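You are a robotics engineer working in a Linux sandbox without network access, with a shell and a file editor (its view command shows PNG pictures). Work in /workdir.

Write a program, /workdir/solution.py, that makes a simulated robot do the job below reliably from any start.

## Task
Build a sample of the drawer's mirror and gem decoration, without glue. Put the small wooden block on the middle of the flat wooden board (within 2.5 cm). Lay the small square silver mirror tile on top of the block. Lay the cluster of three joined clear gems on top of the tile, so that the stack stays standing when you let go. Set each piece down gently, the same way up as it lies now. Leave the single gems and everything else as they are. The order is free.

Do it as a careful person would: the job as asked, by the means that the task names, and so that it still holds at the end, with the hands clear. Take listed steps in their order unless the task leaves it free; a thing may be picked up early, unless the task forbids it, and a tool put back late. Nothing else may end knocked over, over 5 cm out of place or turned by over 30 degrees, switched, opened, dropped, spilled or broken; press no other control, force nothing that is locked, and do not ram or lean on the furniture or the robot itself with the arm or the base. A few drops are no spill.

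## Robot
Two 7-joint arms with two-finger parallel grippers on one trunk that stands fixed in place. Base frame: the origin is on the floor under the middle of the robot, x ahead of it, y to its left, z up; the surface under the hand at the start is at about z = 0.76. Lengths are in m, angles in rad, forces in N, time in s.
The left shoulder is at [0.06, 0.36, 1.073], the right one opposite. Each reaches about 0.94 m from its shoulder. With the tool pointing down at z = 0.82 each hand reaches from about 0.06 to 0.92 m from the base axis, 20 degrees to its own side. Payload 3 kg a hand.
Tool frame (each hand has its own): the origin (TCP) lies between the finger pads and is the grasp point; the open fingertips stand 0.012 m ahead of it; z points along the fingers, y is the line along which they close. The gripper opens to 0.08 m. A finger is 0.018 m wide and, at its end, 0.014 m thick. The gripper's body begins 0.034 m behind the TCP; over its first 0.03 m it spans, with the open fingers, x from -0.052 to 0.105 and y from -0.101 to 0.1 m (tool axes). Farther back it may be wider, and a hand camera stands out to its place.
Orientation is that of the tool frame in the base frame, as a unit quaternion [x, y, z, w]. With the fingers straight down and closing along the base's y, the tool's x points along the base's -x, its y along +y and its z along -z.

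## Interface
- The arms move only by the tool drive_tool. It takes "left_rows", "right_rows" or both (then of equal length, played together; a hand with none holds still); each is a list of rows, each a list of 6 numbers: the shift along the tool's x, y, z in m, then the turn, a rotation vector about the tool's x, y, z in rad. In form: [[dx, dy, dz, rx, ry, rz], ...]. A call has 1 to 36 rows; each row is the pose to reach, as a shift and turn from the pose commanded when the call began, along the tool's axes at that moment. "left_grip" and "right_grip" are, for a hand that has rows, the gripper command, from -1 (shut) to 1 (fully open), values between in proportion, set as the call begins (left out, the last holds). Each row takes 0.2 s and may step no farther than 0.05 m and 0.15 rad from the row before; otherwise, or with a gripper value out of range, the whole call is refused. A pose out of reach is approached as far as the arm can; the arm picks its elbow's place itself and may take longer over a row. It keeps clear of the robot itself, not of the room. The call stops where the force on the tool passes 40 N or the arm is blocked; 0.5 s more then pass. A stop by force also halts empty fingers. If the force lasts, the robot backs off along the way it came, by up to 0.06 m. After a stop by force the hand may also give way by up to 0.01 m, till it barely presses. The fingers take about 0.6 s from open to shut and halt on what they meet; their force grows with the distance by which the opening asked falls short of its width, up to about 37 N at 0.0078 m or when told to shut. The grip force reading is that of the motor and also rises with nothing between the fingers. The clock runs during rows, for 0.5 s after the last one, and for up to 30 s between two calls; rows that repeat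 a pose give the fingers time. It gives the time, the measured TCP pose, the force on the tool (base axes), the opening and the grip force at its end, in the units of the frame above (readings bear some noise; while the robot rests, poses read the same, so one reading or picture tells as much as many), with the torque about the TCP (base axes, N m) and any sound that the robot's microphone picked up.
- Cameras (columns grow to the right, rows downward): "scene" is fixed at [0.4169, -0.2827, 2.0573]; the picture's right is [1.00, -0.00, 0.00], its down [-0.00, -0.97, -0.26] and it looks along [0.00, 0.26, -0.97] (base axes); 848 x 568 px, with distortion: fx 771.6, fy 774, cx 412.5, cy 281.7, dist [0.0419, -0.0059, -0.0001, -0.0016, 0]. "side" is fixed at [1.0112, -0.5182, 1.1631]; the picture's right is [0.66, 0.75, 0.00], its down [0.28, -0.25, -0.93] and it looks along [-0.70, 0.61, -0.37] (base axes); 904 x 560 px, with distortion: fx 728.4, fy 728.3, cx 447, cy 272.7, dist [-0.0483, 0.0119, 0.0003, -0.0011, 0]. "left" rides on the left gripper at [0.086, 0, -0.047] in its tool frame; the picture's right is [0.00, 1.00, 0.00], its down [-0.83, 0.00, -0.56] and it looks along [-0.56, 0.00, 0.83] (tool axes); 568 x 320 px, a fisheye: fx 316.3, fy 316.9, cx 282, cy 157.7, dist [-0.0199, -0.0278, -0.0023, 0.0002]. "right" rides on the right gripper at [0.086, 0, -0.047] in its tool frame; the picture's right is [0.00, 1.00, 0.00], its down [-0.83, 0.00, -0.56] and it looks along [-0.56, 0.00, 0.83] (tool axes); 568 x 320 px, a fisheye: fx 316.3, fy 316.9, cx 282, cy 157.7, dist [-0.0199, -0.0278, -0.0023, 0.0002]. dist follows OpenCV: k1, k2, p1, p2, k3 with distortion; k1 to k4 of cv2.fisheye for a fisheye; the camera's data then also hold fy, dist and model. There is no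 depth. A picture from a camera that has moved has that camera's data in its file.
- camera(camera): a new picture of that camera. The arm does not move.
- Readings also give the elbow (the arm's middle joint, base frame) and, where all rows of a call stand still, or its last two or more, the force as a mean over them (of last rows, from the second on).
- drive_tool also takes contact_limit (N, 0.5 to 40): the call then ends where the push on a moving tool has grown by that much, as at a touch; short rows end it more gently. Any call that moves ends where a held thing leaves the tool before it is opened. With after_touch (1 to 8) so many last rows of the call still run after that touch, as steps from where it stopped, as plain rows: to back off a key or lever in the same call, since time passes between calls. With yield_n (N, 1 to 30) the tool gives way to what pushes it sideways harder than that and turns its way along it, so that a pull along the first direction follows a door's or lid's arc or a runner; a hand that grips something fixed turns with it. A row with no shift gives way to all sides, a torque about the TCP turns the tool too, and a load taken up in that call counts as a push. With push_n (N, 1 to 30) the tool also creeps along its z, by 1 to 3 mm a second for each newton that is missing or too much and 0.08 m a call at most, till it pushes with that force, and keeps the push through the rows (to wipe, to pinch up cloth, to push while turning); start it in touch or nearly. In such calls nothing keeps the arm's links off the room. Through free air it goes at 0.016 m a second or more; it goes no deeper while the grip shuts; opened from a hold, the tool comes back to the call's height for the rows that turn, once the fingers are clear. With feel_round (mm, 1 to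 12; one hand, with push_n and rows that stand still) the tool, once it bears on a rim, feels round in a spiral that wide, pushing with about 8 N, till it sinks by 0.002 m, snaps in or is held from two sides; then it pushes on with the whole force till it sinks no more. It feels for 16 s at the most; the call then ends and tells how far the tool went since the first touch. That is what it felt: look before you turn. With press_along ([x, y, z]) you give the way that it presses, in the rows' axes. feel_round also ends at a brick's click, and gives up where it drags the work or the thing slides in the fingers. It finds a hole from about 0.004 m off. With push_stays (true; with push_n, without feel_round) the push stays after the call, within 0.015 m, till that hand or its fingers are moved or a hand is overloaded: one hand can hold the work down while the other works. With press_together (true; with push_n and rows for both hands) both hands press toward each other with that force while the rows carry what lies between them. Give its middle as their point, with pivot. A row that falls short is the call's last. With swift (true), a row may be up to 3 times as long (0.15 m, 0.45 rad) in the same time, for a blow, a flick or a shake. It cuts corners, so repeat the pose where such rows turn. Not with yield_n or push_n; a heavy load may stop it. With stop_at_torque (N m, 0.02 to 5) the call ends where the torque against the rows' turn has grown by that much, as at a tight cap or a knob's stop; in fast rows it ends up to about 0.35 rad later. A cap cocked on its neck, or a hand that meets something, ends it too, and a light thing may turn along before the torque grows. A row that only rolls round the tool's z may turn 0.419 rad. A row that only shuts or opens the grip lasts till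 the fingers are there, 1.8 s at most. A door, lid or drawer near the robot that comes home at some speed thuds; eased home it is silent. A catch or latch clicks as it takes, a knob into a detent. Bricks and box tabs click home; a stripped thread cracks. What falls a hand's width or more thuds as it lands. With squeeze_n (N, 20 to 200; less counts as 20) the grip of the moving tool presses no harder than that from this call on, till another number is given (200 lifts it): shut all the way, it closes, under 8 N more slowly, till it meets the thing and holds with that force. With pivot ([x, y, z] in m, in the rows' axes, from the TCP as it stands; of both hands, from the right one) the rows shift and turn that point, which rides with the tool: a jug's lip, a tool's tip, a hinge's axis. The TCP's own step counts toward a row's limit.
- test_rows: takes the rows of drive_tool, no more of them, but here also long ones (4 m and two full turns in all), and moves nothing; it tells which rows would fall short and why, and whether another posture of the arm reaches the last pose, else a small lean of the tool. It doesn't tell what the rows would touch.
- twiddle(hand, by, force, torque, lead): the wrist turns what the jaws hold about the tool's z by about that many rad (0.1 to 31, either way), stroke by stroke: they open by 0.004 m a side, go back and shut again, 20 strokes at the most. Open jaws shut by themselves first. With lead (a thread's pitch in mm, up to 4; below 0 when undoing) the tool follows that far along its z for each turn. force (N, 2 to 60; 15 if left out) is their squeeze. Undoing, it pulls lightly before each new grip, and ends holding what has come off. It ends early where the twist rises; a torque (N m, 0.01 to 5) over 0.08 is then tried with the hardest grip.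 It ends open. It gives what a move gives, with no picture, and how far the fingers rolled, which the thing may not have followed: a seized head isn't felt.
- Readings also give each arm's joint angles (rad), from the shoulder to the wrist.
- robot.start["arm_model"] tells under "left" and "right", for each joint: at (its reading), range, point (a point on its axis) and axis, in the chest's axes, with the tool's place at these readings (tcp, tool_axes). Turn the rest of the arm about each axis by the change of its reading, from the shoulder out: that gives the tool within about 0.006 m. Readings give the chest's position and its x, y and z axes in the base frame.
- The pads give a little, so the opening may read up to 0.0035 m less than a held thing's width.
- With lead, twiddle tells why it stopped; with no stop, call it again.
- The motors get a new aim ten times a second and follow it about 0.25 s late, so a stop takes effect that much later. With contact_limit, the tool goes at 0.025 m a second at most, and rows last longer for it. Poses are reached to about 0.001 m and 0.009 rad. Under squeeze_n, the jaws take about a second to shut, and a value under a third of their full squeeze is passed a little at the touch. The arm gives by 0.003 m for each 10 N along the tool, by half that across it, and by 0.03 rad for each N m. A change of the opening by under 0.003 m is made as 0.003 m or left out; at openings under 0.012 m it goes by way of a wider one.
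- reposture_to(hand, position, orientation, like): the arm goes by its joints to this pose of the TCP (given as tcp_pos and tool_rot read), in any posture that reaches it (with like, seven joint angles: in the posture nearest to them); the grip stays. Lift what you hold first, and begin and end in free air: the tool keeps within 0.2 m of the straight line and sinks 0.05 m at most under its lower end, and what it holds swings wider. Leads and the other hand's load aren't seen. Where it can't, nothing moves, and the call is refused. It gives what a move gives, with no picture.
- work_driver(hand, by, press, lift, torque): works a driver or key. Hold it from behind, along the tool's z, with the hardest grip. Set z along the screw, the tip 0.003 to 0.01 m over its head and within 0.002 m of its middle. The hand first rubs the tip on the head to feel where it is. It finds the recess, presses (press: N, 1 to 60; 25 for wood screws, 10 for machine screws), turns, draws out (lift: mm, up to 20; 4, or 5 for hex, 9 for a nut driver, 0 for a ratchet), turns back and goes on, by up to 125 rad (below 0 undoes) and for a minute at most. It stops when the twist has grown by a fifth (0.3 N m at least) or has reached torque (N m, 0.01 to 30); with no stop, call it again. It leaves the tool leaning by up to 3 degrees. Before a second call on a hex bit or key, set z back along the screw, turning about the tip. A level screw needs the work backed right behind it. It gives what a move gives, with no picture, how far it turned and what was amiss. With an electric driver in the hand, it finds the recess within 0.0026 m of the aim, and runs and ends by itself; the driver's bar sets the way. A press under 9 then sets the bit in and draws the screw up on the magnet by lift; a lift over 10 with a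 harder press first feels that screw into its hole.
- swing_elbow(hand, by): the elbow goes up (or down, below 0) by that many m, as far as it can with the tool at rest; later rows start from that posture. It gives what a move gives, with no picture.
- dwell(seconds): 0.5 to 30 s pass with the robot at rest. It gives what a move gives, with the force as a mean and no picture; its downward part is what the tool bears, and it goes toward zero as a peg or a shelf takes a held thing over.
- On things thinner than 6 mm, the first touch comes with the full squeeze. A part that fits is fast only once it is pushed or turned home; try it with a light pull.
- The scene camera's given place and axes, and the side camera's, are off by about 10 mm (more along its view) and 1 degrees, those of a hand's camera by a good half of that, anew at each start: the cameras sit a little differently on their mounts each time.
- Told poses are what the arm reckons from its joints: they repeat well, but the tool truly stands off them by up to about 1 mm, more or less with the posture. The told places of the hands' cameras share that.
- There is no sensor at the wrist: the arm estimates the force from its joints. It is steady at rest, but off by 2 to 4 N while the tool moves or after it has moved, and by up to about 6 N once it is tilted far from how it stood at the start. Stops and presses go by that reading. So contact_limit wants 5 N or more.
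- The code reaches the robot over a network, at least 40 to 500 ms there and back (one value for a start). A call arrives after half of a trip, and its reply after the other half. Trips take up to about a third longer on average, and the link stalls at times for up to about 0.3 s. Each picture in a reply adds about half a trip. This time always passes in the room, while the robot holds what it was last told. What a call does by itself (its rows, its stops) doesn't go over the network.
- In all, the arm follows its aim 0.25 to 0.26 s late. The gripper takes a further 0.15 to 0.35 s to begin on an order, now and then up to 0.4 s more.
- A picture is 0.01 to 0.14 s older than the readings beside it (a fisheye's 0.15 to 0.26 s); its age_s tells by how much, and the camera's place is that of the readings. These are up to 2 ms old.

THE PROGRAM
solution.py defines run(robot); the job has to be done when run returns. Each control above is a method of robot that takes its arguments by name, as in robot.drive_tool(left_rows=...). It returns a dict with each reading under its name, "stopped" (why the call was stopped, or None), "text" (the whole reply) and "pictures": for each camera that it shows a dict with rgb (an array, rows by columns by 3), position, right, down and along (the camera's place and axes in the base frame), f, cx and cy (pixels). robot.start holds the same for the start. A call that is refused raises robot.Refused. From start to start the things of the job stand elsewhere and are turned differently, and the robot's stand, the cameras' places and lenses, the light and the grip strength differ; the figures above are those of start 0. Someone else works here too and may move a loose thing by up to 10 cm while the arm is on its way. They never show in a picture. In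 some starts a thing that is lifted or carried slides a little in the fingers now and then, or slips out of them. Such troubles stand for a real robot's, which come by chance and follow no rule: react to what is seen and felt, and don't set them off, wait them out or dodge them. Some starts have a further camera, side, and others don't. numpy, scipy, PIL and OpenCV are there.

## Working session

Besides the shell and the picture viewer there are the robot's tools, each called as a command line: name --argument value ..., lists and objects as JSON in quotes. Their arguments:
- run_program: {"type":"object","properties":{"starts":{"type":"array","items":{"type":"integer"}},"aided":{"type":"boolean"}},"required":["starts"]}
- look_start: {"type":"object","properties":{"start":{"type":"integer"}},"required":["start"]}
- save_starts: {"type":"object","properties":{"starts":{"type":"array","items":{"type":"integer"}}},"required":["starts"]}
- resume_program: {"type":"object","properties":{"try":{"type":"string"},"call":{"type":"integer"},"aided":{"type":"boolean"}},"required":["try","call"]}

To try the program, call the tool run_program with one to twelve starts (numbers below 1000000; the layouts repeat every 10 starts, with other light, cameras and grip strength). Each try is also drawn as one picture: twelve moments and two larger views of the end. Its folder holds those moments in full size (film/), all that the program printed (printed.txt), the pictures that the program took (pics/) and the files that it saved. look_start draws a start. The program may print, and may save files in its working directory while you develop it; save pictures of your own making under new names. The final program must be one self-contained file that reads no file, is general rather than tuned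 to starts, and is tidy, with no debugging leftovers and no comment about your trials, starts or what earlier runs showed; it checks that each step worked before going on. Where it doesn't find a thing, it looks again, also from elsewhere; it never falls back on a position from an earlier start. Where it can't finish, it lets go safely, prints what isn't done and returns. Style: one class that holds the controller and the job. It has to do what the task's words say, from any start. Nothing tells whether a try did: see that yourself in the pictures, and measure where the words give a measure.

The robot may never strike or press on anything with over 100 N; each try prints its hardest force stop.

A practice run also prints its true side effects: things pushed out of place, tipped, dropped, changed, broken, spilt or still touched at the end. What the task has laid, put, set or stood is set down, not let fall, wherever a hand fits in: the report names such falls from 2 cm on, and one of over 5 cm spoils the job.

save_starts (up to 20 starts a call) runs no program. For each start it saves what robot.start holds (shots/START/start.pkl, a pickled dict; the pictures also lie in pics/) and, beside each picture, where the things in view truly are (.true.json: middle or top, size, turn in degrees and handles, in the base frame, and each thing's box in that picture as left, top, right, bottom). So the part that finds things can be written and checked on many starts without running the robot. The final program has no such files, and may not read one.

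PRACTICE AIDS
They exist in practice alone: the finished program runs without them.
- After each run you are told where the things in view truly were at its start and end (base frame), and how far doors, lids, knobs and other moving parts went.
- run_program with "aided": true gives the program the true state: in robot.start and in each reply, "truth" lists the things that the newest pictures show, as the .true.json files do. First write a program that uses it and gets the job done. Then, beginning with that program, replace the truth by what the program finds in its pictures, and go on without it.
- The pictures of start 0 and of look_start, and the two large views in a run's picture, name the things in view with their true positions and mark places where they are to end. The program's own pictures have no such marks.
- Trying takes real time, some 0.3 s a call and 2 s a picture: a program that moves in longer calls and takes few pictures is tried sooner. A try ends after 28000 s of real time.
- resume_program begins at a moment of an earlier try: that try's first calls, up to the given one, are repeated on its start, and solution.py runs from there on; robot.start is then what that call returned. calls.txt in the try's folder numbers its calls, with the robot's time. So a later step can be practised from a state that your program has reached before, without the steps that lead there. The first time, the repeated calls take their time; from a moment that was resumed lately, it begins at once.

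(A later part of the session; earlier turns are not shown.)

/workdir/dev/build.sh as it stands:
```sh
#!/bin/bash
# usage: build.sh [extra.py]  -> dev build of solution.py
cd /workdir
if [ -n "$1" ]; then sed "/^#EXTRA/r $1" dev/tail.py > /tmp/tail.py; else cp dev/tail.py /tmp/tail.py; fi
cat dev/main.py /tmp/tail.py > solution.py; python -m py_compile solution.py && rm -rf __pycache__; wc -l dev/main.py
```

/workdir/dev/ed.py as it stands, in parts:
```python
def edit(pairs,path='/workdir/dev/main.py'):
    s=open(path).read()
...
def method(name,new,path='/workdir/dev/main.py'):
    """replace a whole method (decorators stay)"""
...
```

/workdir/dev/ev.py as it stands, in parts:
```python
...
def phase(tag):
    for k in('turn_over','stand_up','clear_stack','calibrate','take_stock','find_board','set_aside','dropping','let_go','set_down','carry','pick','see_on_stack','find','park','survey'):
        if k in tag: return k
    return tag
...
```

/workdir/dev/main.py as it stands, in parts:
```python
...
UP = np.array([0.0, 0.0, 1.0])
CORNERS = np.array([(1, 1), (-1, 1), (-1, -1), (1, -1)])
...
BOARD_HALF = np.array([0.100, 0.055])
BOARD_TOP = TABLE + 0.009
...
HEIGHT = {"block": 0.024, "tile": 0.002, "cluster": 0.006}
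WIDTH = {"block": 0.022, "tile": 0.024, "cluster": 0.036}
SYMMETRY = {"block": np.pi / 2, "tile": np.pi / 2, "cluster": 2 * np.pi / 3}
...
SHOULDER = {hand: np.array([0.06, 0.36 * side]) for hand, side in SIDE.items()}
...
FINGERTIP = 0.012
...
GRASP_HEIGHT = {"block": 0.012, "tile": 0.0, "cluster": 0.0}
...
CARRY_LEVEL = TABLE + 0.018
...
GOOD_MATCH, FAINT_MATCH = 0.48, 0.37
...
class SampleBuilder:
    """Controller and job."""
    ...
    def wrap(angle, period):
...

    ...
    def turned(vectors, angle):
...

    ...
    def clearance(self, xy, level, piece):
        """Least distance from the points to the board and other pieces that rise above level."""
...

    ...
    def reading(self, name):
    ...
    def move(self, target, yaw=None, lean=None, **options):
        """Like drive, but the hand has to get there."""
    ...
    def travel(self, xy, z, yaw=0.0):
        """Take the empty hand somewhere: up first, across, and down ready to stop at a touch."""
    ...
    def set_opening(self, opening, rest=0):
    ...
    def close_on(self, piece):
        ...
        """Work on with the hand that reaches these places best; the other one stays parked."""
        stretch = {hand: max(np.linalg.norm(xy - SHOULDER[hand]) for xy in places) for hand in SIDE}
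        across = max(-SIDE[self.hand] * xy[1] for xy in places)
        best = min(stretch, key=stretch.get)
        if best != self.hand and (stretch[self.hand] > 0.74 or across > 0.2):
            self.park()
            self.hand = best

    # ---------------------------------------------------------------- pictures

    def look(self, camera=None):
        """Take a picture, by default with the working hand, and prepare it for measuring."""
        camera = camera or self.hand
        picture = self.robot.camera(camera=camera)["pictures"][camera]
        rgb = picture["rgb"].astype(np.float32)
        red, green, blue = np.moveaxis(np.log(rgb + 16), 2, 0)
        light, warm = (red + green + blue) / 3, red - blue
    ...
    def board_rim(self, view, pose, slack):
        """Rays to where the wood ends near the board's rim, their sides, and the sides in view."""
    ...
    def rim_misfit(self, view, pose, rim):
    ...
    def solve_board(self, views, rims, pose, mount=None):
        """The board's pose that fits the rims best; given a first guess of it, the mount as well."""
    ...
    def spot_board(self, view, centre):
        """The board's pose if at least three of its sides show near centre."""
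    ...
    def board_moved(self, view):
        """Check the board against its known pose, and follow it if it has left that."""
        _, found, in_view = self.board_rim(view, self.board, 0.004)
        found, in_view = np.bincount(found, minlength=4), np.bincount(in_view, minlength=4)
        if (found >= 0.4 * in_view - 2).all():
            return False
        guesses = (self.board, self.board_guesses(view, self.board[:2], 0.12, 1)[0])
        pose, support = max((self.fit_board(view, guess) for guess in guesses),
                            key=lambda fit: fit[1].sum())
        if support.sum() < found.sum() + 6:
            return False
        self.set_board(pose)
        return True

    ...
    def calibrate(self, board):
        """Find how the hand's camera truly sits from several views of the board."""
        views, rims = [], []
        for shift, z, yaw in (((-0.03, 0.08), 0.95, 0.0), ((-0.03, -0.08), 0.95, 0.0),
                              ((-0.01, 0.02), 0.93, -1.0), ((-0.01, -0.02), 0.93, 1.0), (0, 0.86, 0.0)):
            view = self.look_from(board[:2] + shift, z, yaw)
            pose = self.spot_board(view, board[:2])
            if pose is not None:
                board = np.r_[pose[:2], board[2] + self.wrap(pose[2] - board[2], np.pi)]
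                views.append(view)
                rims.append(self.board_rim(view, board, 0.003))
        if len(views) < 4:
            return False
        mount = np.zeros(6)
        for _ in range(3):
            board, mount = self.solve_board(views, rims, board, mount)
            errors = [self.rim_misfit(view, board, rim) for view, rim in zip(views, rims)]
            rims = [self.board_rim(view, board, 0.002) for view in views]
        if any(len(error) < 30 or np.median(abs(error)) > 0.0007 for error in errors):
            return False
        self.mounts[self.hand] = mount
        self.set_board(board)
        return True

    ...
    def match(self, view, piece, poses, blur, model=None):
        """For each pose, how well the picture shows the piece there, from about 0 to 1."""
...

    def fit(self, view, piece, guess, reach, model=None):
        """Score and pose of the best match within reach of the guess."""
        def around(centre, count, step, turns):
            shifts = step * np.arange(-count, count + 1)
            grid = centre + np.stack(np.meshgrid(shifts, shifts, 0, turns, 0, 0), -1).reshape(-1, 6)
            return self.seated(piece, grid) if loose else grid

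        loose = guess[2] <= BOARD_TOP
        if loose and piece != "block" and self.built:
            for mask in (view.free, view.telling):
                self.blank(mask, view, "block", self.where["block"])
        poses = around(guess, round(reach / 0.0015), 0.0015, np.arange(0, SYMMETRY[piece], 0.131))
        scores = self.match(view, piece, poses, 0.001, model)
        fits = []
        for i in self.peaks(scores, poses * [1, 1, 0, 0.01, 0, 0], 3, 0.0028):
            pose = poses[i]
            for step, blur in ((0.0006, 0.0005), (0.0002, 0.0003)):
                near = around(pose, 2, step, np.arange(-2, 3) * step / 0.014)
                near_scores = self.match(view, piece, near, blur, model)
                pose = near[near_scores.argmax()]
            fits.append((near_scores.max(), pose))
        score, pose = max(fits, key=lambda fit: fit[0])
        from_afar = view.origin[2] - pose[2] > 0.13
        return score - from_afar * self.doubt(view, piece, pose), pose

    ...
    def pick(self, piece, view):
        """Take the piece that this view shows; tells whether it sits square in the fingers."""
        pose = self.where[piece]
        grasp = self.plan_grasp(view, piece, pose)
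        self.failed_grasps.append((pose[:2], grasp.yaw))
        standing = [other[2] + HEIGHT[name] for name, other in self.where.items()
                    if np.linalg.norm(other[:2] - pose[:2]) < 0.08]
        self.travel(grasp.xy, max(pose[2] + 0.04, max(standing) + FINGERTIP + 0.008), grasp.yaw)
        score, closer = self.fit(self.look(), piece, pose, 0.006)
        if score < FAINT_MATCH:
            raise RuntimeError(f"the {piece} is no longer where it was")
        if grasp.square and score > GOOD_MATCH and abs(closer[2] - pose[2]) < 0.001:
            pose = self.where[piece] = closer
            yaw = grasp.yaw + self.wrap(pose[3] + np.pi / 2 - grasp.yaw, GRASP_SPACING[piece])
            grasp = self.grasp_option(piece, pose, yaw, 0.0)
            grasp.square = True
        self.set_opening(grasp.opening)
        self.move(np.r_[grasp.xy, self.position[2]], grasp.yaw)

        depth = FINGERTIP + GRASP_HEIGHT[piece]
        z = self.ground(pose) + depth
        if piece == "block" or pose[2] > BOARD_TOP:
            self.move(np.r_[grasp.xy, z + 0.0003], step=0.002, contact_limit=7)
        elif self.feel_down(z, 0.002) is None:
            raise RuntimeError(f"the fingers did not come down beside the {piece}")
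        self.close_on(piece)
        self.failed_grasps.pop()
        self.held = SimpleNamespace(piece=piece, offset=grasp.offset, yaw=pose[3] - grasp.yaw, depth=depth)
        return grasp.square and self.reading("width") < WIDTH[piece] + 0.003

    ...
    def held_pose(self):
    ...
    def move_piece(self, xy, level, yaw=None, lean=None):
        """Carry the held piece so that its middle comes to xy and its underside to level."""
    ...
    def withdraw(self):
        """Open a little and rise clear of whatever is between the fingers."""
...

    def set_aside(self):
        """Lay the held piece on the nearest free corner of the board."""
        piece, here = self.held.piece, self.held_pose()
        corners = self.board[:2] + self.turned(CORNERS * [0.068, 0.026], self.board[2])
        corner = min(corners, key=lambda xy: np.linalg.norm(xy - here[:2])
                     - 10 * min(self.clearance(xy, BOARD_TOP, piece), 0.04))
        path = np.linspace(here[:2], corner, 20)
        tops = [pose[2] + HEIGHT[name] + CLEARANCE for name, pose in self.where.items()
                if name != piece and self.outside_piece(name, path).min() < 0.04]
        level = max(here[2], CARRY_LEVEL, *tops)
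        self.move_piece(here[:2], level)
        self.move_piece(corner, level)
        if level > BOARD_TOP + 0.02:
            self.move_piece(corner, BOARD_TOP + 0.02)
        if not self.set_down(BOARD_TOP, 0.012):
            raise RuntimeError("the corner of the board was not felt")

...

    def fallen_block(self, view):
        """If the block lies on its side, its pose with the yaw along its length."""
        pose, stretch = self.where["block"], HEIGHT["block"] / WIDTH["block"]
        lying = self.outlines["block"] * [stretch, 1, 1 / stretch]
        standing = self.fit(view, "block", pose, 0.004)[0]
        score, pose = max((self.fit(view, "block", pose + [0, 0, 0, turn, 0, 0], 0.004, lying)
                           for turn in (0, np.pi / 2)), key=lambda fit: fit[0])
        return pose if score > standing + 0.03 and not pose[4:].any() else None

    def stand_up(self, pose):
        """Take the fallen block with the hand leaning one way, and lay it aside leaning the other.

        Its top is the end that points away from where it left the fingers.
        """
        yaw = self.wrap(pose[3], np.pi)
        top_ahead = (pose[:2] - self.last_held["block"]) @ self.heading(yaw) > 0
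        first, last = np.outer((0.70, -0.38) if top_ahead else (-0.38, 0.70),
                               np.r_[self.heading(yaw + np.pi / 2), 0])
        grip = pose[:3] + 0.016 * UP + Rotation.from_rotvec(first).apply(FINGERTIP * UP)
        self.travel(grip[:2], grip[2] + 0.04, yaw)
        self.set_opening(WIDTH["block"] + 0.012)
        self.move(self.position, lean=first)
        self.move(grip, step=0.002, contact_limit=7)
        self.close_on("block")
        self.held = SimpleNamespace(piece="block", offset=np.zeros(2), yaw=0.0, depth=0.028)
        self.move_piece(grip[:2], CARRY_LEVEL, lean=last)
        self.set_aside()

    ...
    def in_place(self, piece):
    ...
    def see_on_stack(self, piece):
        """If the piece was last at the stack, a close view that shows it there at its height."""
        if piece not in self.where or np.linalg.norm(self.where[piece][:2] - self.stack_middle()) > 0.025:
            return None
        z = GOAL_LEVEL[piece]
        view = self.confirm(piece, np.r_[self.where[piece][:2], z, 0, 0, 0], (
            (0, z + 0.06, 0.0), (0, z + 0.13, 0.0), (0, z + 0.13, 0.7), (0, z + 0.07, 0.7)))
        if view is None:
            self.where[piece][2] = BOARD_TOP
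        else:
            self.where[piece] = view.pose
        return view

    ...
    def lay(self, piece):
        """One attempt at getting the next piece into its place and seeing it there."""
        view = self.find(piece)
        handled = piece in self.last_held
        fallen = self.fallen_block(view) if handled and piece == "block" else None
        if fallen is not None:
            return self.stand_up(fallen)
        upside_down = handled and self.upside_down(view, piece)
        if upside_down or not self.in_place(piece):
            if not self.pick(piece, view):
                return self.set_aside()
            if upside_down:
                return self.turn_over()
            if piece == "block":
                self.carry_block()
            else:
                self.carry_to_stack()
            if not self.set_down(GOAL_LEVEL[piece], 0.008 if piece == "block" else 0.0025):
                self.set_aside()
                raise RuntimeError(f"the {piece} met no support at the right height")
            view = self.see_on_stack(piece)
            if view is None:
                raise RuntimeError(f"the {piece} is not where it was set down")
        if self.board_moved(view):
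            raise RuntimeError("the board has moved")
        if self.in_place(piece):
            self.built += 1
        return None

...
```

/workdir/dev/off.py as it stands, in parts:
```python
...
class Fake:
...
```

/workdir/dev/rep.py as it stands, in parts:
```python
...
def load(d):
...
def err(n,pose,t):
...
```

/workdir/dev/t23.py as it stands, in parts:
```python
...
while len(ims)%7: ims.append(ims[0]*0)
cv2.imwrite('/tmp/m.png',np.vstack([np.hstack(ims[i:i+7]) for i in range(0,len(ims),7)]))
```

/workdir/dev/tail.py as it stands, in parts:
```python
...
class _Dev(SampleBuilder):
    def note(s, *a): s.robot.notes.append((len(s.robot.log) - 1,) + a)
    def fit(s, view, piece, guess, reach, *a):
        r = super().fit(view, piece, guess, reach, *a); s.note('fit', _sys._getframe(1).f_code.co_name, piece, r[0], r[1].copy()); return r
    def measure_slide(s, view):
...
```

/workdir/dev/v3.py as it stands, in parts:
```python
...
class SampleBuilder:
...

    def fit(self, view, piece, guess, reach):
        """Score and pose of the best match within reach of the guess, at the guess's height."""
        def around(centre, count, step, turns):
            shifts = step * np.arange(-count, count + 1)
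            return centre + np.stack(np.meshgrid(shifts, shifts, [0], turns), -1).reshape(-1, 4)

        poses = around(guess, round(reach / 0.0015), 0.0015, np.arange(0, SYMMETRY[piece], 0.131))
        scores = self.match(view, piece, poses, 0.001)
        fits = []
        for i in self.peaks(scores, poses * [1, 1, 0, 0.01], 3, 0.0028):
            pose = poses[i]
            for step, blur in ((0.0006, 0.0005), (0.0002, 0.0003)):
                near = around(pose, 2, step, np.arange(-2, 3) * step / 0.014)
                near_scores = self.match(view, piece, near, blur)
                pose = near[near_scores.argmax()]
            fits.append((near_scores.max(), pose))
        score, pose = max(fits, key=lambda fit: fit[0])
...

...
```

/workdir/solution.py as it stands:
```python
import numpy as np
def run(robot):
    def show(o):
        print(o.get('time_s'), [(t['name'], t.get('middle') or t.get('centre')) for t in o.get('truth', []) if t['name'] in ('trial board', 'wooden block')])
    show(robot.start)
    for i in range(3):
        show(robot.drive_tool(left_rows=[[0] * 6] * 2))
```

```bash
cd /workdir/dev; ls ../runs/022_start53/pics | sed -n 28,60p | tr '\n' ' '; python - <<'E'
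import sys; sys.path.insert(0,'/workdir/dev')
from rep import *
log,notes,T=load('../runs/022_start53')
n=0
for i,(tag,k,o) in enumerate(log):
    if 'camera' in k:
        n+=1
        if 104<i<240: print(n,i,tag[-40:],end='; ')
E
```

```text
037_left.png 041_left.json 041_left.png 045_left.json 045_left.png 064_left.json 064_left.png 066_left.json 066_left.png 069_left.json 069_left.png 071_left.json 071_left.png 075_left.json 075_left.png 099_left.json 099_left.png 101_left.json 101_left.png 103_left.json 103_left.png 107_left.json 107_left.png 111_left.json 111_left.png 120_left.json 120_left.png 125_left.json 125_left.png 128_left.json 128_left.png 133_right.json 133_right.png 26 106 lay/find/search/find_board/look; 27 109 ay/find/search/find_board/calibrate/look; 28 113 ay/find/search/find_board/calibrate/look; 29 117 ay/find/search/find_board/calibrate/look; 30 119 ay/find/search/find_board/calibrate/look; 31 122 ay/find/search/find_board/calibrate/look; 32 125 lay/find/search/find_board/look; 33 128 ay/find/search/find_board/calibrate/look; 34 132 ay/find/search/find_board/calibrate/look; 35 136 ay/find/search/find_board/calibrate/look; 36 138 ay/find/search/find_board/calibrate/look; 37 141 ay/find/search/find_board/calibrate/look; 38 144 lay/find/search/look; 39 146 lay/find/search/close_in/confirm/look; 40 148 lay/find/search/close_in/confirm/look; 41 151 lay/find/search/close_in/confirm/look; 42 154 lay/pick/look; 43 164 lay/carry_to_stack/look; 44 174 take_stock/find_board/look; 45 177 take_stock/see_on_stack/confirm/look; 46 179 take_stock/see_on_stack/confirm/look; 47 182 lay/find/see_on_stack/confirm/look; 48 184 lay/find/see_on_stack/confirm/look; 49 186 lay/find/see_on_stack/confirm/look; 50 188 lay/find/see_on_stack/confirm/look; 51 191 lay/find/search/look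; 52 193 lay/find/search/close_in/confirm/look; 53 195 lay/find/search/close_in/confirm/look; 54 198 lay/find/search/close_in/confirm/look; 55 201 lay/pick/look; 56 212 take_stock/find_board/look; 57 215 take_stock/see_on_stack/confirm/look; 58 217 take_stock/see_on_stack/confirm/look; 59 220 lay/find/search/look; 60 222 lay/find/search/close_in/confirm/look; 61 224 lay/find/search/close_in/confirm/look; 62 227 lay/find/search/close_in/confirm/look; 63 229 lay/pick/look; 
```

```bash
cd /workdir/dev; cat > t27.py <<'E'
import sys; sys.path.insert(0,'/workdir/dev')
from rep import *
import cv2
log,notes,T=load(sys.argv[1]); ims=[]
for i in map(int,sys.argv[2:]):
    tag,k,o=log[i]; im=cv2.resize(o['pictures'][k['camera']]['rgb'][...,::-1].copy(),(568,320)); cv2.putText(im,str(i),(5,20),0,.7,(0,0,255),2); ims.append(im)
while len(ims)%3: ims.append(ims[0]*0)
cv2.imwrite('/tmp/m.png',np.vstack([np.hstack(ims[i:i+3]) for i in range(0,len(ims),3)]))
E
python t27.py ../runs/022_start53 109 113 117 119 122 141 177 179 201
```

```text
(no output)
```

View /tmp/m.png

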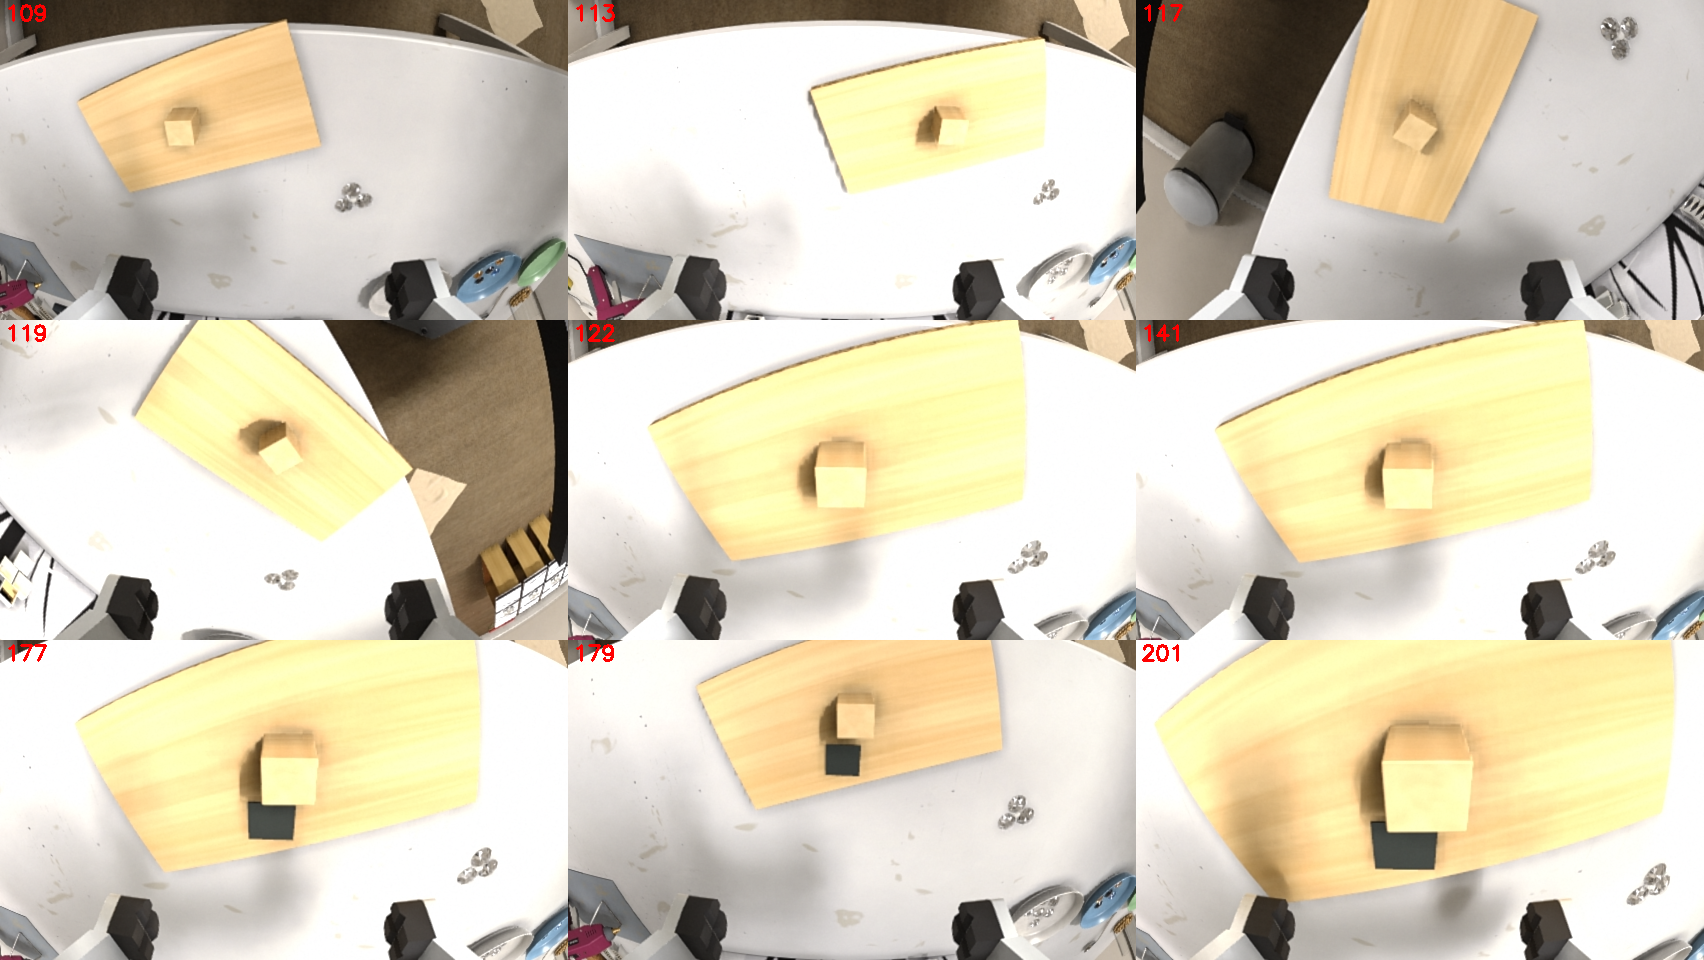

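```bash
cd /workdir/dev; cat > t28.py <<'E'
import sys,glob; sys.path.insert(0,'/workdir/dev')
from off import *
runs=sorted(glob.glob('/workdir/runs/01[2-9]*')+glob.glob('/workdir/runs/02[0-2]*'))
for d in runs:
    try: log,notes,T=load(d)
    except Exception: continue
    cals=[n for n in notes if n[1]=='cal']
    for c in cals:
        idx=[i for i in range(c[0],max(c[0]-24,0),-1) if 'camera' in log[i][1] and 'calibrate' in log[i][0]][:5][::-1]
        r=Fake(); r.start=log[0][2]; b=M.SampleBuilder(r); b.hand=c[2]
        t=T[c[0]][0].get('board')
        if t is None: continue
        board=np.r_[t['centre'][:2],np.radians(t['yaw'])]; tb=board.copy()
        V,R=[],[]
        for i in idx:
            b.readings=[log[j][2] for j in range(i,-1,-1) if 'time_s' in log[j][2]][0]; r.reply=log[i][2]
            v=b.look(c[2]); p=b.spot_board(v,board[:2])
            if p is not None:
                board=np.r_[p[:2],board[2]+b.wrap(p[2]-board[2],np.pi)]; V.append(v); R.append(b.board_rim(v,board,0.003))
        m=np.zeros(6)
        for _ in range(3):
            board,m=b.solve_board(V,R,board,m); E=[b.rim_misfit(v,board,q) for v,q in zip(V,R)]; R=[b.board_rim(v,board,0.002) for v in V]
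        print(d.split('/')[-1],c[2][0],c[3],[len(e) for e in E],np.array([1000*np.median(abs(e)) for e in E]),1000*(board-tb)[:2],flush=True)
E
timeout 550 python t28.py
```

```text
012_start2 l True [99, 102, 96, 112, 84] [0.18 0.18 0.03 0.2  0.19] [0.27 0.25]
012_start2 r True [99, 102, 94, 112, 84] [0.19 0.19 0.04 0.21 0.19] [-1.48  0.09]
012_start4 l True [107, 112, 90, 110, 96] [0.2  0.22 0.18 0.22 0.21] [-1.05  0.05]
012_start4 r True [106, 110, 86, 112, 95] [0.21 0.38 0.18 0.39 0.18] [ 0.42 -1.56]
012_start6 l True [102, 95, 112, 102, 79] [0.24 0.2  0.22 0.19 0.21] [0.87 0.57]
012_start6 r True [102, 93, 112, 96, 80] [0.2  0.2  0.63 0.2  0.1 ] [-0.94  0.09]
012_start9 l True [85, 104, 79, 99, 100] [0.19 0.21 0.19 0.21 0.41] [-0.43  0.44]
012_start9 r True [97, 112, 78, 103, 97] [0.19 0.36 0.2  0.2  0.42] [1.28 0.48]
014_start105 l True [112, 112, 98, 104, 112] [0.21 0.2  0.18 0.2  0.2 ] [-0.24 -0.42]
014_start105 r True [112, 112, 93, 95, 109] [0.3  0.23 0.07 0.38 0.19] [ 0.05 -1.94]
019_start40 l True [106, 105, 112, 88, 88] [0.33 0.19 0.38 0.2  0.19] [0.59 0.92]
019_start40 r True [108, 107, 112, 92, 95] [0.39 0.2  0.22 0.17 0.2 ] [-2.23  0.24]
019_start41 l True [92, 99, 100, 109, 83] [0.21 0.21 0.21 0.42 0.03] [0.76 1.15]
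019_start43 l True [112, 112, 94, 104, 104] [0.19 0.4  0.18 0.22 0.21] [-0.05 -0.59]
019_start43 r True [112, 112, 93, 98, 103] [0.19 0.21 0.18 0.2  0.21] [0.14 2.22]
019_start45 l True [112, 112, 98, 103, 112] [0.22 0.19 0.17 0.18 0.22] [-0.2  -1.33]
019_start45 r True [112, 112, 100, 94, 109] [0.21 0.23 0.23 0.19 0.4 ] [-1.63  0.22]
019_start47 l True [112, 108, 112, 89, 92] [0.42 0.2  0.19 0.2  0.22] [-1.  -0.1]
019_start47 r True [112, 109, 112, 93, 94] [0.38 0.02 0.21 0.18 0.2 ] [-0.54 -1.21]
019_start48 l True [107, 112, 89, 108, 98] [0.21 0.23 0.02 0.39 0.21] [-0.53 -0.74]
019_start48 r True [107, 112, 89, 112, 95] [0.18 0.4  0.18 0.36 0.21] [ 0.97 -2.1 ]
021_start50 l True [108, 107, 112, 88, 96] [0.38 0.19 0.21 0.21 0.38] [-0.69 -0.4 ]
021_start50 r True [106, 105, 112, 97, 94] [0.38 0.01 0.21 0.19 0.19] [ 0.81 -2.06]
021_start52 l True [101, 102, 100, 112, 80] [0.03 0.16 0.2  0.19 0.19] [-0.1 -0.3]
021_start52 r True [100, 103, 100, 112, 82] [0.02 0.2  0.19 0.19 0.01] [0.16 1.36]
022_start53 l True [112, 112, 93, 105, 106] [0.01 0.4  0.21 0.19 0.2 ] [ 0.29 -0.29]
022_start53 r False [112, 111, 91, 101, 101] [0.19 0.8  0.23 0.43 0.2 ] [1.68 0.68]
022_start53 r True [112, 112, 91, 101, 103] [0.21 0.59 0.24 0.41 0.21] [1.54 0.9 ]
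022_start54 l True [106, 110, 88, 112, 97] [0.2  0.38 0.16 0.39 0.19] [-0.94  0.97]
022_start54 r True [105, 110, 87, 112, 96] [0.19 0.4  0.18 0.21 0.2 ] [-0.42 -2.04]
022_start55 l True [112, 112, 98, 94, 112] [0.21 0.19 0.21 0.18 0.21] [ 1.18 -0.17]
022_start55 r True [112, 112, 98, 99, 112] [0.23 0.21 0.19 0.2  0.23] [0.22 2.14]
022_start56 l True [102, 96, 112, 100, 79] [0.22 0.02 0.41 0.19 0.19] [-0.46  0.24]
022_start56 r True [100, 95, 112, 101, 85] [0.2  0.19 0.41 0.17 0.17] [ 0.9  -0.82]
```

```bash
cd /workdir/dev; cat > t29.py <<'E'
import sys,glob; sys.path.insert(0,'/workdir/dev')
from rep import *
np.set_printoptions(precision=1,suppress=True)
tot=0
for d in sorted(glob.glob('/workdir/runs/01[2-9]*')+glob.glob('/workdir/runs/02[0-2]*')):
    if '022_start55' in d: continue
    try: log,notes,T=load(d)
    except Exception: continue
    last={}
    for n in notes:
        if n[1]!='fit': continue
        if n[2]=='confirm': last[n[3]]=n
        if n[2]=='pick' and n[3] in last and n[4]>0.48:
            a=last[n[3]]; t=T[n[0]][0]; e0,e1=err(n[3],a[5],t),err(n[3],n[5],t)
            if e0 is None: continue
            ch=e1-e0; ch[3]=(ch[3]+P[n[3]]/2)%P[n[3]]-P[n[3]]/2; size=np.linalg.norm(ch*[1,1,1,15*np.pi/180]); tot+=1
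            if size>2.3: print(d.split('/')[-1],n[0],n[3],'%.2f->%.2f size %.1f'%(a[4],n[4],size),e0,e1)
print(tot)
E
python t29.py
```

```text
012_start2 270 tile 0.60->0.62 size 3.5 [ 4.1 -0.9 -9.  -8.6] [ 1.6 -1.  -9.   0.6]
012_start2 300 tile 0.60->0.61 size 3.0 [ 3.9 -0.1 -9.  -7.7] [ 1.9  0.  -9.   0.7]
012_start4 83 block 0.54->0.51 size 9.2 [ -2.2  -0.4   3.  -13.4] [-7.4  5.6  3.   4.1]
012_start4 233 tile 0.50->0.57 size 7.2 [ 4.7 -1.2 -6.   3.8] [-1.5 -4.2 -6.  11.3]
012_start4 473 tile 0.61->0.55 size 9.5 [ 1.   1.2 -5.  -5.4] [ 7.6 -5.6 -5.  -2. ]
012_start4 574 cluster 0.54->0.51 size 6.0 [-0.5 -1.7 -4.   5.1] [ 3.1  3.  -4.   1.8]
012_start6 173 tile 0.54->0.71 size 4.8 [-0.4  1.9 -5.   4.7] [  1.5   0.4  -5.  -11.2]
012_start6 233 tile 0.57->0.55 size 6.0 [ 3.2  1.2 -5.  -3.1] [  0.4  -1.1  -5.  -21.4]
012_start9 61 block 0.57->0.50 size 6.6 [-0.1  5.1 -6.   5.9] [ 6.5  4.6 -6.   6.7]
012_start9 248 tile 0.50->0.52 size 5.7 [ 4.7  1.9 -5.  -4.8] [ 2.  -2.5 -5.   4.5]
012_start9 377 cluster 0.54->0.51 size 4.4 [ 3.5  0.1 -4.  -0.1] [ 1.3  3.9 -4.  -0.9]
014_start105 167 cluster 0.63->0.61 size 3.0 [-0.4 -1.   0.  -1.3] [ 2.2 -2.5  0.   0.3]
019_start41 155 tile 0.50->0.60 size 2.8 [ 3.  -0.3 -5.  -8.8] [ 0.4 -0.5 -5.  -4.6]
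019_start45 166 tile 0.63->0.62 size 2.5 [-1.3  0.1  0.  -5.1] [0.2 0.7 0.  2.5]
019_start47 323 tile 0.92->0.68 size 5.0 [ 0.2 -1.1  0.   0.6] [  3.   -1.5   0.  -15.2]
021_start52 207 tile 0.89->0.72 size 2.9 [-0.8  0.2  0.   0. ] [ 2.1  0.4  0.  -0.9]
021_start52 559 cluster 0.56->0.51 size 8.0 [  7.3   1.1 -26.  -41.2] [ 12.1   6.5 -26.  -27.9]
022_start53 201 tile 0.91->0.51 size 6.7 [2.4 0.9 0.  0.4] [  5.    0.8   0.  -23. ]
022_start53 229 tile 0.80->0.56 size 4.9 [2.8 1.3 0.  0.9] [ 7.6  0.9  0.  -3.2]
022_start53 398 cluster 0.70->0.72 size 2.4 [2.3 0.9 0.  0.2] [ 3.4  2.8  0.  -3.1]
022_start56 125 block 0.70->0.69 size 3.4 [-0.1 -4.   0.7 -0.3] [-2.2 -4.   0.9  9.6]
022_start56 388 cluster 0.71->0.61 size 2.7 [-0.4  0.5  0.  -0.8] [ 0.3  3.   0.  -4.1]
179
```

```bash
cd /workdir/dev; cp main.py v4.py; cat > e30.py <<'E'
from ed import *
edit([
('''        if support.sum() < found.sum() + 6:
            return False
''','''        change = np.r_[pose[:2] - self.board[:2], BOARD_HALF[0] * self.wrap(pose[2] - self.board[2], np.pi)]
        if support.sum() < found.sum() + 6 or np.linalg.norm(change) < 0.01:
            return False
'''),
('np.median(abs(error)) > 0.0007','np.median(abs(error)) > 0.001'),
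('    def fit(self, view, piece, guess, reach, model=None):','    def fit(self, view, piece, guess, reach):'),
('scores = self.match(view, piece, poses, 0.001, model)','scores = self.match(view, piece, poses, 0.001)'),
('near_scores = self.match(view, piece, near, blur, model)','near_scores = self.match(view, piece, near, blur)'),
('''        if grasp.square and score > GOOD_MATCH and abs(closer[2] - pose[2]) < 0.001:
''','''        change = np.r_[closer[:3] - pose[:3], 0.015 * self.wrap(closer[3] - pose[3], SYMMETRY[piece])]
        if grasp.square and score > GOOD_MATCH and np.linalg.norm(change) < 0.003:
'''),
('''    def set_aside(self):
        """Lay the held piece on the nearest free corner of the board."""
        piece, here = self.held.piece, self.held_pose()
        corners = self.board[:2] + self.turned(CORNERS * [0.068, 0.026], self.board[2])
        corner = min(corners, key=lambda xy: np.linalg.norm(xy - here[:2])
                     - 10 * min(self.clearance(xy, BOARD_TOP, piece), 0.04))
''','''    def free_corner(self, near):
        """The nearest corner of the board that has room for the held piece."""
        corners = self.board[:2] + self.turned(CORNERS * [0.068, 0.026], self.board[2])
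        return min(corners, key=lambda xy: np.linalg.norm(xy - near)
                   - 10 * min(self.clearance(xy, BOARD_TOP, self.held.piece), 0.04))

    def set_aside(self):
        """Lay the held piece on a corner of the board."""
        piece, here = self.held.piece, self.held_pose()
        corner = self.free_corner(here[:2])
'''),
('''        self.move_piece(grip[:2], CARRY_LEVEL, lean=last)
''','''        self.move_piece(grip[:2], CARRY_LEVEL)
        self.move_piece(self.free_corner(SHOULDER[self.hand]), CARRY_LEVEL)
        self.move_piece(self.held_pose()[:2], CARRY_LEVEL, lean=last)
'''),
('''    def stand_up(self, pose):
''','''    def stand_up(self, yaw):
'''),
('''        Its top is the end that points away from where it left the fingers.
        """
        yaw = self.wrap(pose[3], np.pi)
''','''        It lies along yaw, and its top is the end that points away from where it left the fingers.
        """
        pose = self.where["block"]
'''),
('''            (0, z + 0.06, 0.0), (0, z + 0.13, 0.0), (0, z + 0.13, 0.7), (0, z + 0.07, 0.7)))
''','''            (0, z + 0.06, 0.0), (0, z + 0.10, 0.9), (0, z + 0.10, -0.9), ((0.04, 0), z + 0.14, 0.0)))
'''),
('''        fallen = self.fallen_block(view) if handled and piece == "block" else None
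        if fallen is not None:
            return self.stand_up(fallen)
        upside_down = handled and self.upside_down(view, piece)
        if upside_down or not self.in_place(piece):
''','''        upside_down = handled and self.upside_down(view, piece)
        if upside_down or not self.in_place(piece):
            lengthwise = self.gauge_block() if handled and piece == "block" else None
            if lengthwise is not None:
                return self.stand_up(lengthwise)
'''),
])
method('fallen_block','''    def gauge_block(self):
        """Feel the block's width both ways; if it lies on its side, the yaw along its length."""
        pose = self.where["block"]
        if pose[4:].any():
            return None
        for yaw in self.wrap(pose[3] + np.array([0, np.pi / 2]), np.pi):
            self.travel(pose[:2], pose[2] + 0.05, yaw)
            self.set_opening(HEIGHT["block"] + 0.014)
            self.move(pose[:3] + (FINGERTIP + GRASP_HEIGHT["block"]) * UP, step=0.002, contact_limit=7)
            self.close_on("block")
            width = self.reading("width")
            self.withdraw()
            if width > WIDTH["block"] + 0.0005:
                return self.wrap(yaw + np.pi / 2, np.pi)
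        return None
''')
E
python e30.py; grep -n "def gauge_block" -B3 -A22 main.py; sed -i 's/def fit(s, view, piece, guess, reach, \*a)/def fit(s, view, piece, guess, reach)/; s/super().fit(view, piece, guess, reach, \*a)/super().fit(view, piece, guess, reach)/' tail.py; sed -i "s/'turn_over','stand_up'/'turn_over','gauge','clear_away','stand_up'/" ev.py; cat x_drop.py; python - <<'E'
import sys,glob; sys.path.insert(0,'/workdir/dev')
from rep import *
W=[]
for d in sorted(glob.glob('/workdir/runs/01[2-9]*')+glob.glob('/workdir/runs/02[0-2]*')):
    try: log,notes,T=load(d)
    except Exception: continue
    for i,(tag,k,o) in enumerate(log[:-1]):
        if 'close_on' in tag and 'close_on' not in log[i+1][0]:
            h='left' if 'left_rows' in k else 'right'; w=o[h+'_width']
            if 0.0205<w<0.0233: W.append((w,o[h+'_gripper_force']))
print(sorted(W))
E
```

```text
1015-            return self.mean_at(view, view.colour[..., 0], self.placed(bevel, poses))[0] < -0.9
1016-        return piece == "cluster" and self.gem_grain(view, poses, 0.005, HEIGHT[piece])[0] < 0.35
1017-
1018:    def gauge_block(self):
1019-        """Feel the block's width both ways; if it lies on its side, the yaw along its length."""
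1020-        pose = self.where["block"]
1021-        if pose[4:].any():
1022-            return None
1023-        for yaw in self.wrap(pose[3] + np.array([0, np.pi / 2]), np.pi):
1024-            self.travel(pose[:2], pose[2] + 0.05, yaw)
1025-            self.set_opening(HEIGHT["block"] + 0.014)
1026-            self.move(pose[:3] + (FINGERTIP + GRASP_HEIGHT["block"]) * UP, step=0.002, contact_limit=7)
1027-            self.close_on("block")
1028-            width = self.reading("width")
1029-            self.withdraw()
1030-            if width > WIDTH["block"] + 0.0005:
1031-                return self.wrap(yaw + np.pi / 2, np.pi)
1032-        return None
1033-
1034-    def stand_up(self, yaw):
1035-        """Take the fallen block with the hand leaning one way, and lay it aside leaning the other.
1036-
1037-        It lies along yaw, and its top is the end that points away from where it left the fingers.
1038-        """
1039-        pose = self.where["block"]
1040-        top_ahead = (pose[:2] - self.last_held["block"]) @ self.heading(yaw) > 0
    DROPS={'block':1,'tile':3,'cluster':3}
    def dropping(s):
        piece=s.held.piece; s.dropped=getattr(s,'dropped',Counter())
        if s.dropped[piece]>=s.DROPS[piece]: return
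        s.dropped[piece]+=1
        s.rng=getattr(s,'rng',None) or np.random.default_rng(int(abs(s.robot.start['left_tcp_pos'][0])*1e5))
        here=s.held_pose()[:2]; loc=s.turned(here-s.board[:2],-s.board[2])
        k=(abs(loc)-BOARD_HALF).argmax(); p=np.clip(loc+s.rng.uniform(-.02,.02,2),-BOARD_HALF,BOARD_HALF)
        p[k]=np.sign(loc[k])*(BOARD_HALF[k]+s.rng.uniform(0.0,{'block':.011,'tile':.013,'cluster':.018}[piece]))
        xy=s.board[:2]+s.turned(p,s.board[2])
        s.move_piece(here,CARRY_LEVEL); s.move_piece(xy,CARRY_LEVEL,s.rng.uniform(-.6,.6))
        s.set_opening(s.reading('width')+0.006,rest=2); s.note('DROP',piece)
        s.check_hold()
    def carry_block(s): s.dropping(); super().carry_block()
    def carry_to_stack(s): s.dropping(); super().carry_to_stack()
[(0.0213, 16.8), (0.0215, 0.0), (0.0215, 0.1), (0.0215, 17.9), (0.0215, 17.9), (0.0215, 18.5), (0.0215, 19.0), (0.0215, 19.4), (0.0215, 19.9), (0.0215, 20.4), (0.0216, 0.0), (0.0216, 17.6), (0.0216, 17.7), (0.0216, 18.1), (0.0216, 18.3), (0.0216, 18.8), (0.0217, 0.0), (0.0217, 0.1), (0.0217, 0.1), (0.0218, 0.0), (0.0218, 0.0), (0.0218, 0.1), (0.0218, 0.1), (0.0218, 0.1), (0.0218, 0.1), (0.0218, 0.1), (0.0218, 0.1), (0.022, 0.0), (0.022, 0.0), (0.022, 0.1), (0.022, 0.1), (0.022, 0.1), (0.022, 0.1), (0.022, 0.1), (0.022, 0.1), (0.022, 0.1), (0.022, 0.1), (0.0221, 0.1), (0.0222, 0.1)]
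```

```bash
cd /workdir; dev/build.sh dev/x_drop2.py && python - <<'E'
import ast
ast.parse(open('/workdir/solution.py').read()); print('ok')
E
awk 'length>112' dev/main.py | wc -l; awk 'length>100' dev/main.py | wc -l
```

```text
1189 dev/main.py
ok
0
36
```

run_program --starts '[57,58,59,65]' --aided true

```text
start 57: the program ran to its end; ended at 900 s after 458 calls; force stops 0; side effects: none; picture: runs/024_start57/film.png
truly, at the start (base frame, m): wooden block middle [0.58, 0.473, 0.772], turned -15.0 degrees; trial board middle [0.579, -0.064, 0.764], turned -132.0 degrees; mirror tile middle [0.468, -0.327, 0.761], turned -69.0 degrees; gem cluster middle [0.49, 0.17, 0.763], turned -37.0 degrees; glue gun switch middle [0.805, -0.402, 0.887], slid to 0.0 (shut 0.0, open 0.01); clear gem middle [0.728, 0.313, 0.767], turned -137.0 degrees; clear gem middle [0.736, 0.338, 0.767], turned 154.0 degrees; clear gem middle [0.749, 0.297, 0.767], turned -8.0 degrees; white dish middle [0.755, 0.325, 0.773], turned -90.0 degrees; clear gem middle [0.757, 0.321, 0.767], turned -133.0 degrees; glue stick middle [0.805, -0.452, 0.893], turned -90.0 degrees; hot glue gun middle [0.805, -0.428, 0.832], turned 90.0 degrees; clear gem middle [0.764, 0.343, 0.767], turned -67.0 degrees; black gem middle [0.732, 0.455, 0.767], turned 67.0 degrees; glue gun trigger middle [0.805, -0.43, 0.808], slid to -0.0 (shut 0.0, open 0.014); silicone mat middle [0.805, -0.4, 0.761], turned -90.0 degrees
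truly, at the end (base frame, m): wooden block middle [0.577, -0.063, 0.781], turned 90.0 degrees; trial board middle [0.579, -0.063, 0.764], turned -132.0 degrees; mirror tile middle [0.576, -0.063, 0.794], turned 0.0 degrees; gem cluster middle [0.582, -0.065, 0.798], turned 112.0 degrees
truly, parts that move: glue gun switch slides from 0 (shut) to 10 (open) mm: 0 at the start, 0 to 0 on the way, 0 at the end; glue gun trigger slides from 0 (shut) to 14 (open) mm: -0 at the start, -0 to -0 on the way, -0 at the end
Trying again: the block is no longer where it was.
Trying again: the block slipped out of the fingers.
Trying again: the tile slipped out of the fingers.
Trying again: the cluster slipped out of the fingers.
Done: block, tile and cluster stand stacked on the middle of the board.
calls 459 pics 100 cpu 39

start 58: the program ran to its end; ended at 758 s after 407 calls; force stops 0; side effects: none; picture: runs/024_start58/film.png
truly, at the start (base frame, m): wooden block middle [0.319, 0.321, 0.772], turned -165.0 degrees; trial board middle [0.445, -0.16, 0.764], turned 129.0 degrees; mirror tile middle [0.378, -0.315, 0.761], turned 59.0 degrees; gem cluster middle [0.456, 0.261, 0.763], turned -35.0 degrees; clear gem middle [0.586, 0.238, 0.767], turned 154.0 degrees; clear gem middle [0.578, 0.213, 0.767], turned -137.0 degrees; white dish middle [0.605, 0.225, 0.773], turned -90.0 degrees; clear gem middle [0.607, 0.221, 0.767], turned -133.0 degrees; clear gem middle [0.614, 0.243, 0.767], turned -67.0 degrees; clear gem middle [0.599, 0.197, 0.767], turned -8.0 degrees; black gem middle [0.582, 0.355, 0.767], turned 67.0 degrees; clear gem middle [0.635, 0.227, 0.767], turned -128.0 degrees; glue gun switch middle [0.655, -0.502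, 0.887], slid to 0.0 (shut 0.0, open 0.01); orange gem middle [0.609, 0.359, 0.767], turned -83.0 degrees; orange gem middle [0.58, 0.392, 0.767], turned 91.0 degrees; blue dish middle [0.605, 0.375, 0.773], turned -90.0 degrees
truly, at the end (base frame, m): wooden block middle [0.449, -0.154, 0.781], turned -163.0 degrees; trial board middle [0.444, -0.159, 0.764], turned 129.0 degrees; mirror tile middle [0.448, -0.156, 0.794], turned 180.0 degrees; gem cluster middle [0.444, -0.153, 0.798], turned -121.0 degrees; glue stick middle [0.655, -0.552, 0.893], turned -90.0 degrees; green dish middle [0.605, 0.525, 0.773], turned -90.0 degrees; hot glue gun middle [0.655, -0.528, 0.832], turned 90.0 degrees; orange gem middle [0.58, 0.392, 0.767], turned 91.0 degrees; glue gun trigger middle [0.655, -0.53, 0.808], slid to -0.0 (shut 0.0, open 0.014); black gem middle [0.582, 0.355, 0.767], turned 67.0 degrees; black gem middle [0.602, 0.381, 0.767], turned -136.0 degrees; blue gem middle [0.613, 0.402, 0.767], turned -90.0 degrees
truly, parts that move: glue gun switch slides from 0 (shut) to 10 (open) mm: 0 at the start, 0 to 0 on the way, 0 at the end; glue gun trigger slides from 0 (shut) to 14 (open) mm: -0 at the start, -0 to -0 on the way, -0 at the end
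Trying again: the block slipped out of the fingers.
Trying again: the fingers missed the block.
Trying again: the tile slipped out of the fingers.
Trying again: the cluster slipped out of the fingers.
Done: block, tile and cluster stand stacked on the middle of the board.
calls 408 pics 95 cpu 37

start 59: the program ran to its end; ended at 847 s after 485 calls; force stops 0; side effects: none; picture: runs/024_start59/film.png
truly, at the start (base frame, m): wooden block middle [0.44, 0.295, 0.772], turned -107.0 degrees; trial board middle [0.571, -0.059, 0.764], turned 116.0 degrees; mirror tile middle [0.503, -0.212, 0.761], turned -133.0 degrees; gem cluster middle [0.591, 0.188, 0.763], turned 100.0 degrees; clear gem middle [0.728, 0.263, 0.767], turned -137.0 degrees; clear gem middle [0.736, 0.288, 0.767], turned 155.0 degrees; clear gem middle [0.749, 0.247, 0.767], turned -8.0 degrees; glue gun switch middle [0.805, -0.452, 0.887], slid to 0.0 (shut 0.0, open 0.01); white dish middle [0.755, 0.275, 0.773], turned -90.0 degrees; clear gem middle [0.757, 0.271, 0.767], turned -133.0 degrees; clear gem middle [0.764, 0.293, 0.767], turned -67.0 degrees; black gem middle [0.732, 0.405, 0.767], turned 67.0 degrees; clear gem middle [0.785, 0.277, 0.767], turned -128.0 degrees; glue stick middle [0.805, -0.502, 0.893], turned -90.0 degrees; orange gem middle [0.73, 0.442, 0.767], turned 91.0 degrees; orange gem middle [0.759, 0.409, 0.767], turned -83.0 degrees
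truly, at the end (base frame, m): wooden block middle [0.57, -0.058, 0.781], turned 180.0 degrees; trial board middle [0.571, -0.06, 0.764], turned 116.0 degrees; mirror tile middle [0.568, -0.058, 0.794], turned 4.0 degrees; gem cluster middle [0.574, -0.06, 0.798], turned 59.0 degrees
truly, parts that move: glue gun switch slides from 0 (shut) to 10 (open) mm: 0 at the start, 0 to 0 on the way, 0 at the end; glue gun trigger slides from 0 (shut) to 14 (open) mm: -0 at the start, -0 to -0 on the way, -0 at the end
Trying again: the block slipped out of the fingers.
Trying again: the tile slipped out of the fingers.
Trying again: the cluster slipped out of the fingers.
Done: block, tile and cluster stand stacked on the middle of the board.
calls 486 pics 111 cpu 42

start 65: the program ran to its end; ended at 917 s after 453 calls; force stops 0; side effects: none; picture: runs/024_start65/film.png
truly, at the start (base frame, m): wooden block middle [0.438, 0.034, 0.772], turned 166.0 degrees; trial board middle [0.528, -0.058, 0.764], turned -86.0 degrees; mirror tile middle [0.434, -0.253, 0.761], turned 42.0 degrees; gem cluster middle [0.475, 0.146, 0.763], turned 168.0 degrees; clear gem middle [0.728, 0.263, 0.767], turned -137.0 degrees; clear gem middle [0.736, 0.288, 0.767], turned 155.0 degrees; white dish middle [0.755, 0.275, 0.773], turned -90.0 degrees; clear gem middle [0.749, 0.247, 0.767], turned -8.0 degrees; clear gem middle [0.757, 0.271, 0.767], turned -133.0 degrees; clear gem middle [0.764, 0.293, 0.767], turned -67.0 degrees; clear gem middle [0.785, 0.277, 0.767], turned -128.0 degrees; black gem middle [0.732, 0.405, 0.767], turned 67.0 degrees; orange gem middle [0.759, 0.409, 0.767], turned -83.0 degrees; blue dish middle [0.755, 0.425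, 0.773], turned -90.0 degrees; orange gem middle [0.73, 0.442, 0.767], turned 91.0 degrees; black gem middle [0.752, 0.431, 0.767], turned -136.0 degrees
truly, at the end (base frame, m): wooden block middle [0.526, -0.058, 0.781], turned 180.0 degrees; trial board middle [0.528, -0.056, 0.764], turned -86.0 degrees; mirror tile middle [0.526, -0.058, 0.794], turned 90.0 degrees; gem cluster middle [0.526, -0.06, 0.798], turned -1.0 degrees
truly, parts that move: glue gun switch slides from 0 (shut) to 10 (open) mm: 0 at the start, 0 to 0 on the way, 0 at the end; glue gun trigger slides from 0 (shut) to 14 (open) mm: -0 at the start, -0 to -0 on the way, -0 at the end
Trying again: the block slipped out of the fingers.
Trying again: the fingers missed the block.
Trying again: the tile slipped out of the fingers.
Trying again: the cluster slipped out of the fingers.
Done: block, tile and cluster stand stacked on the middle of the board.
calls 454 pics 98 cpu 38
```

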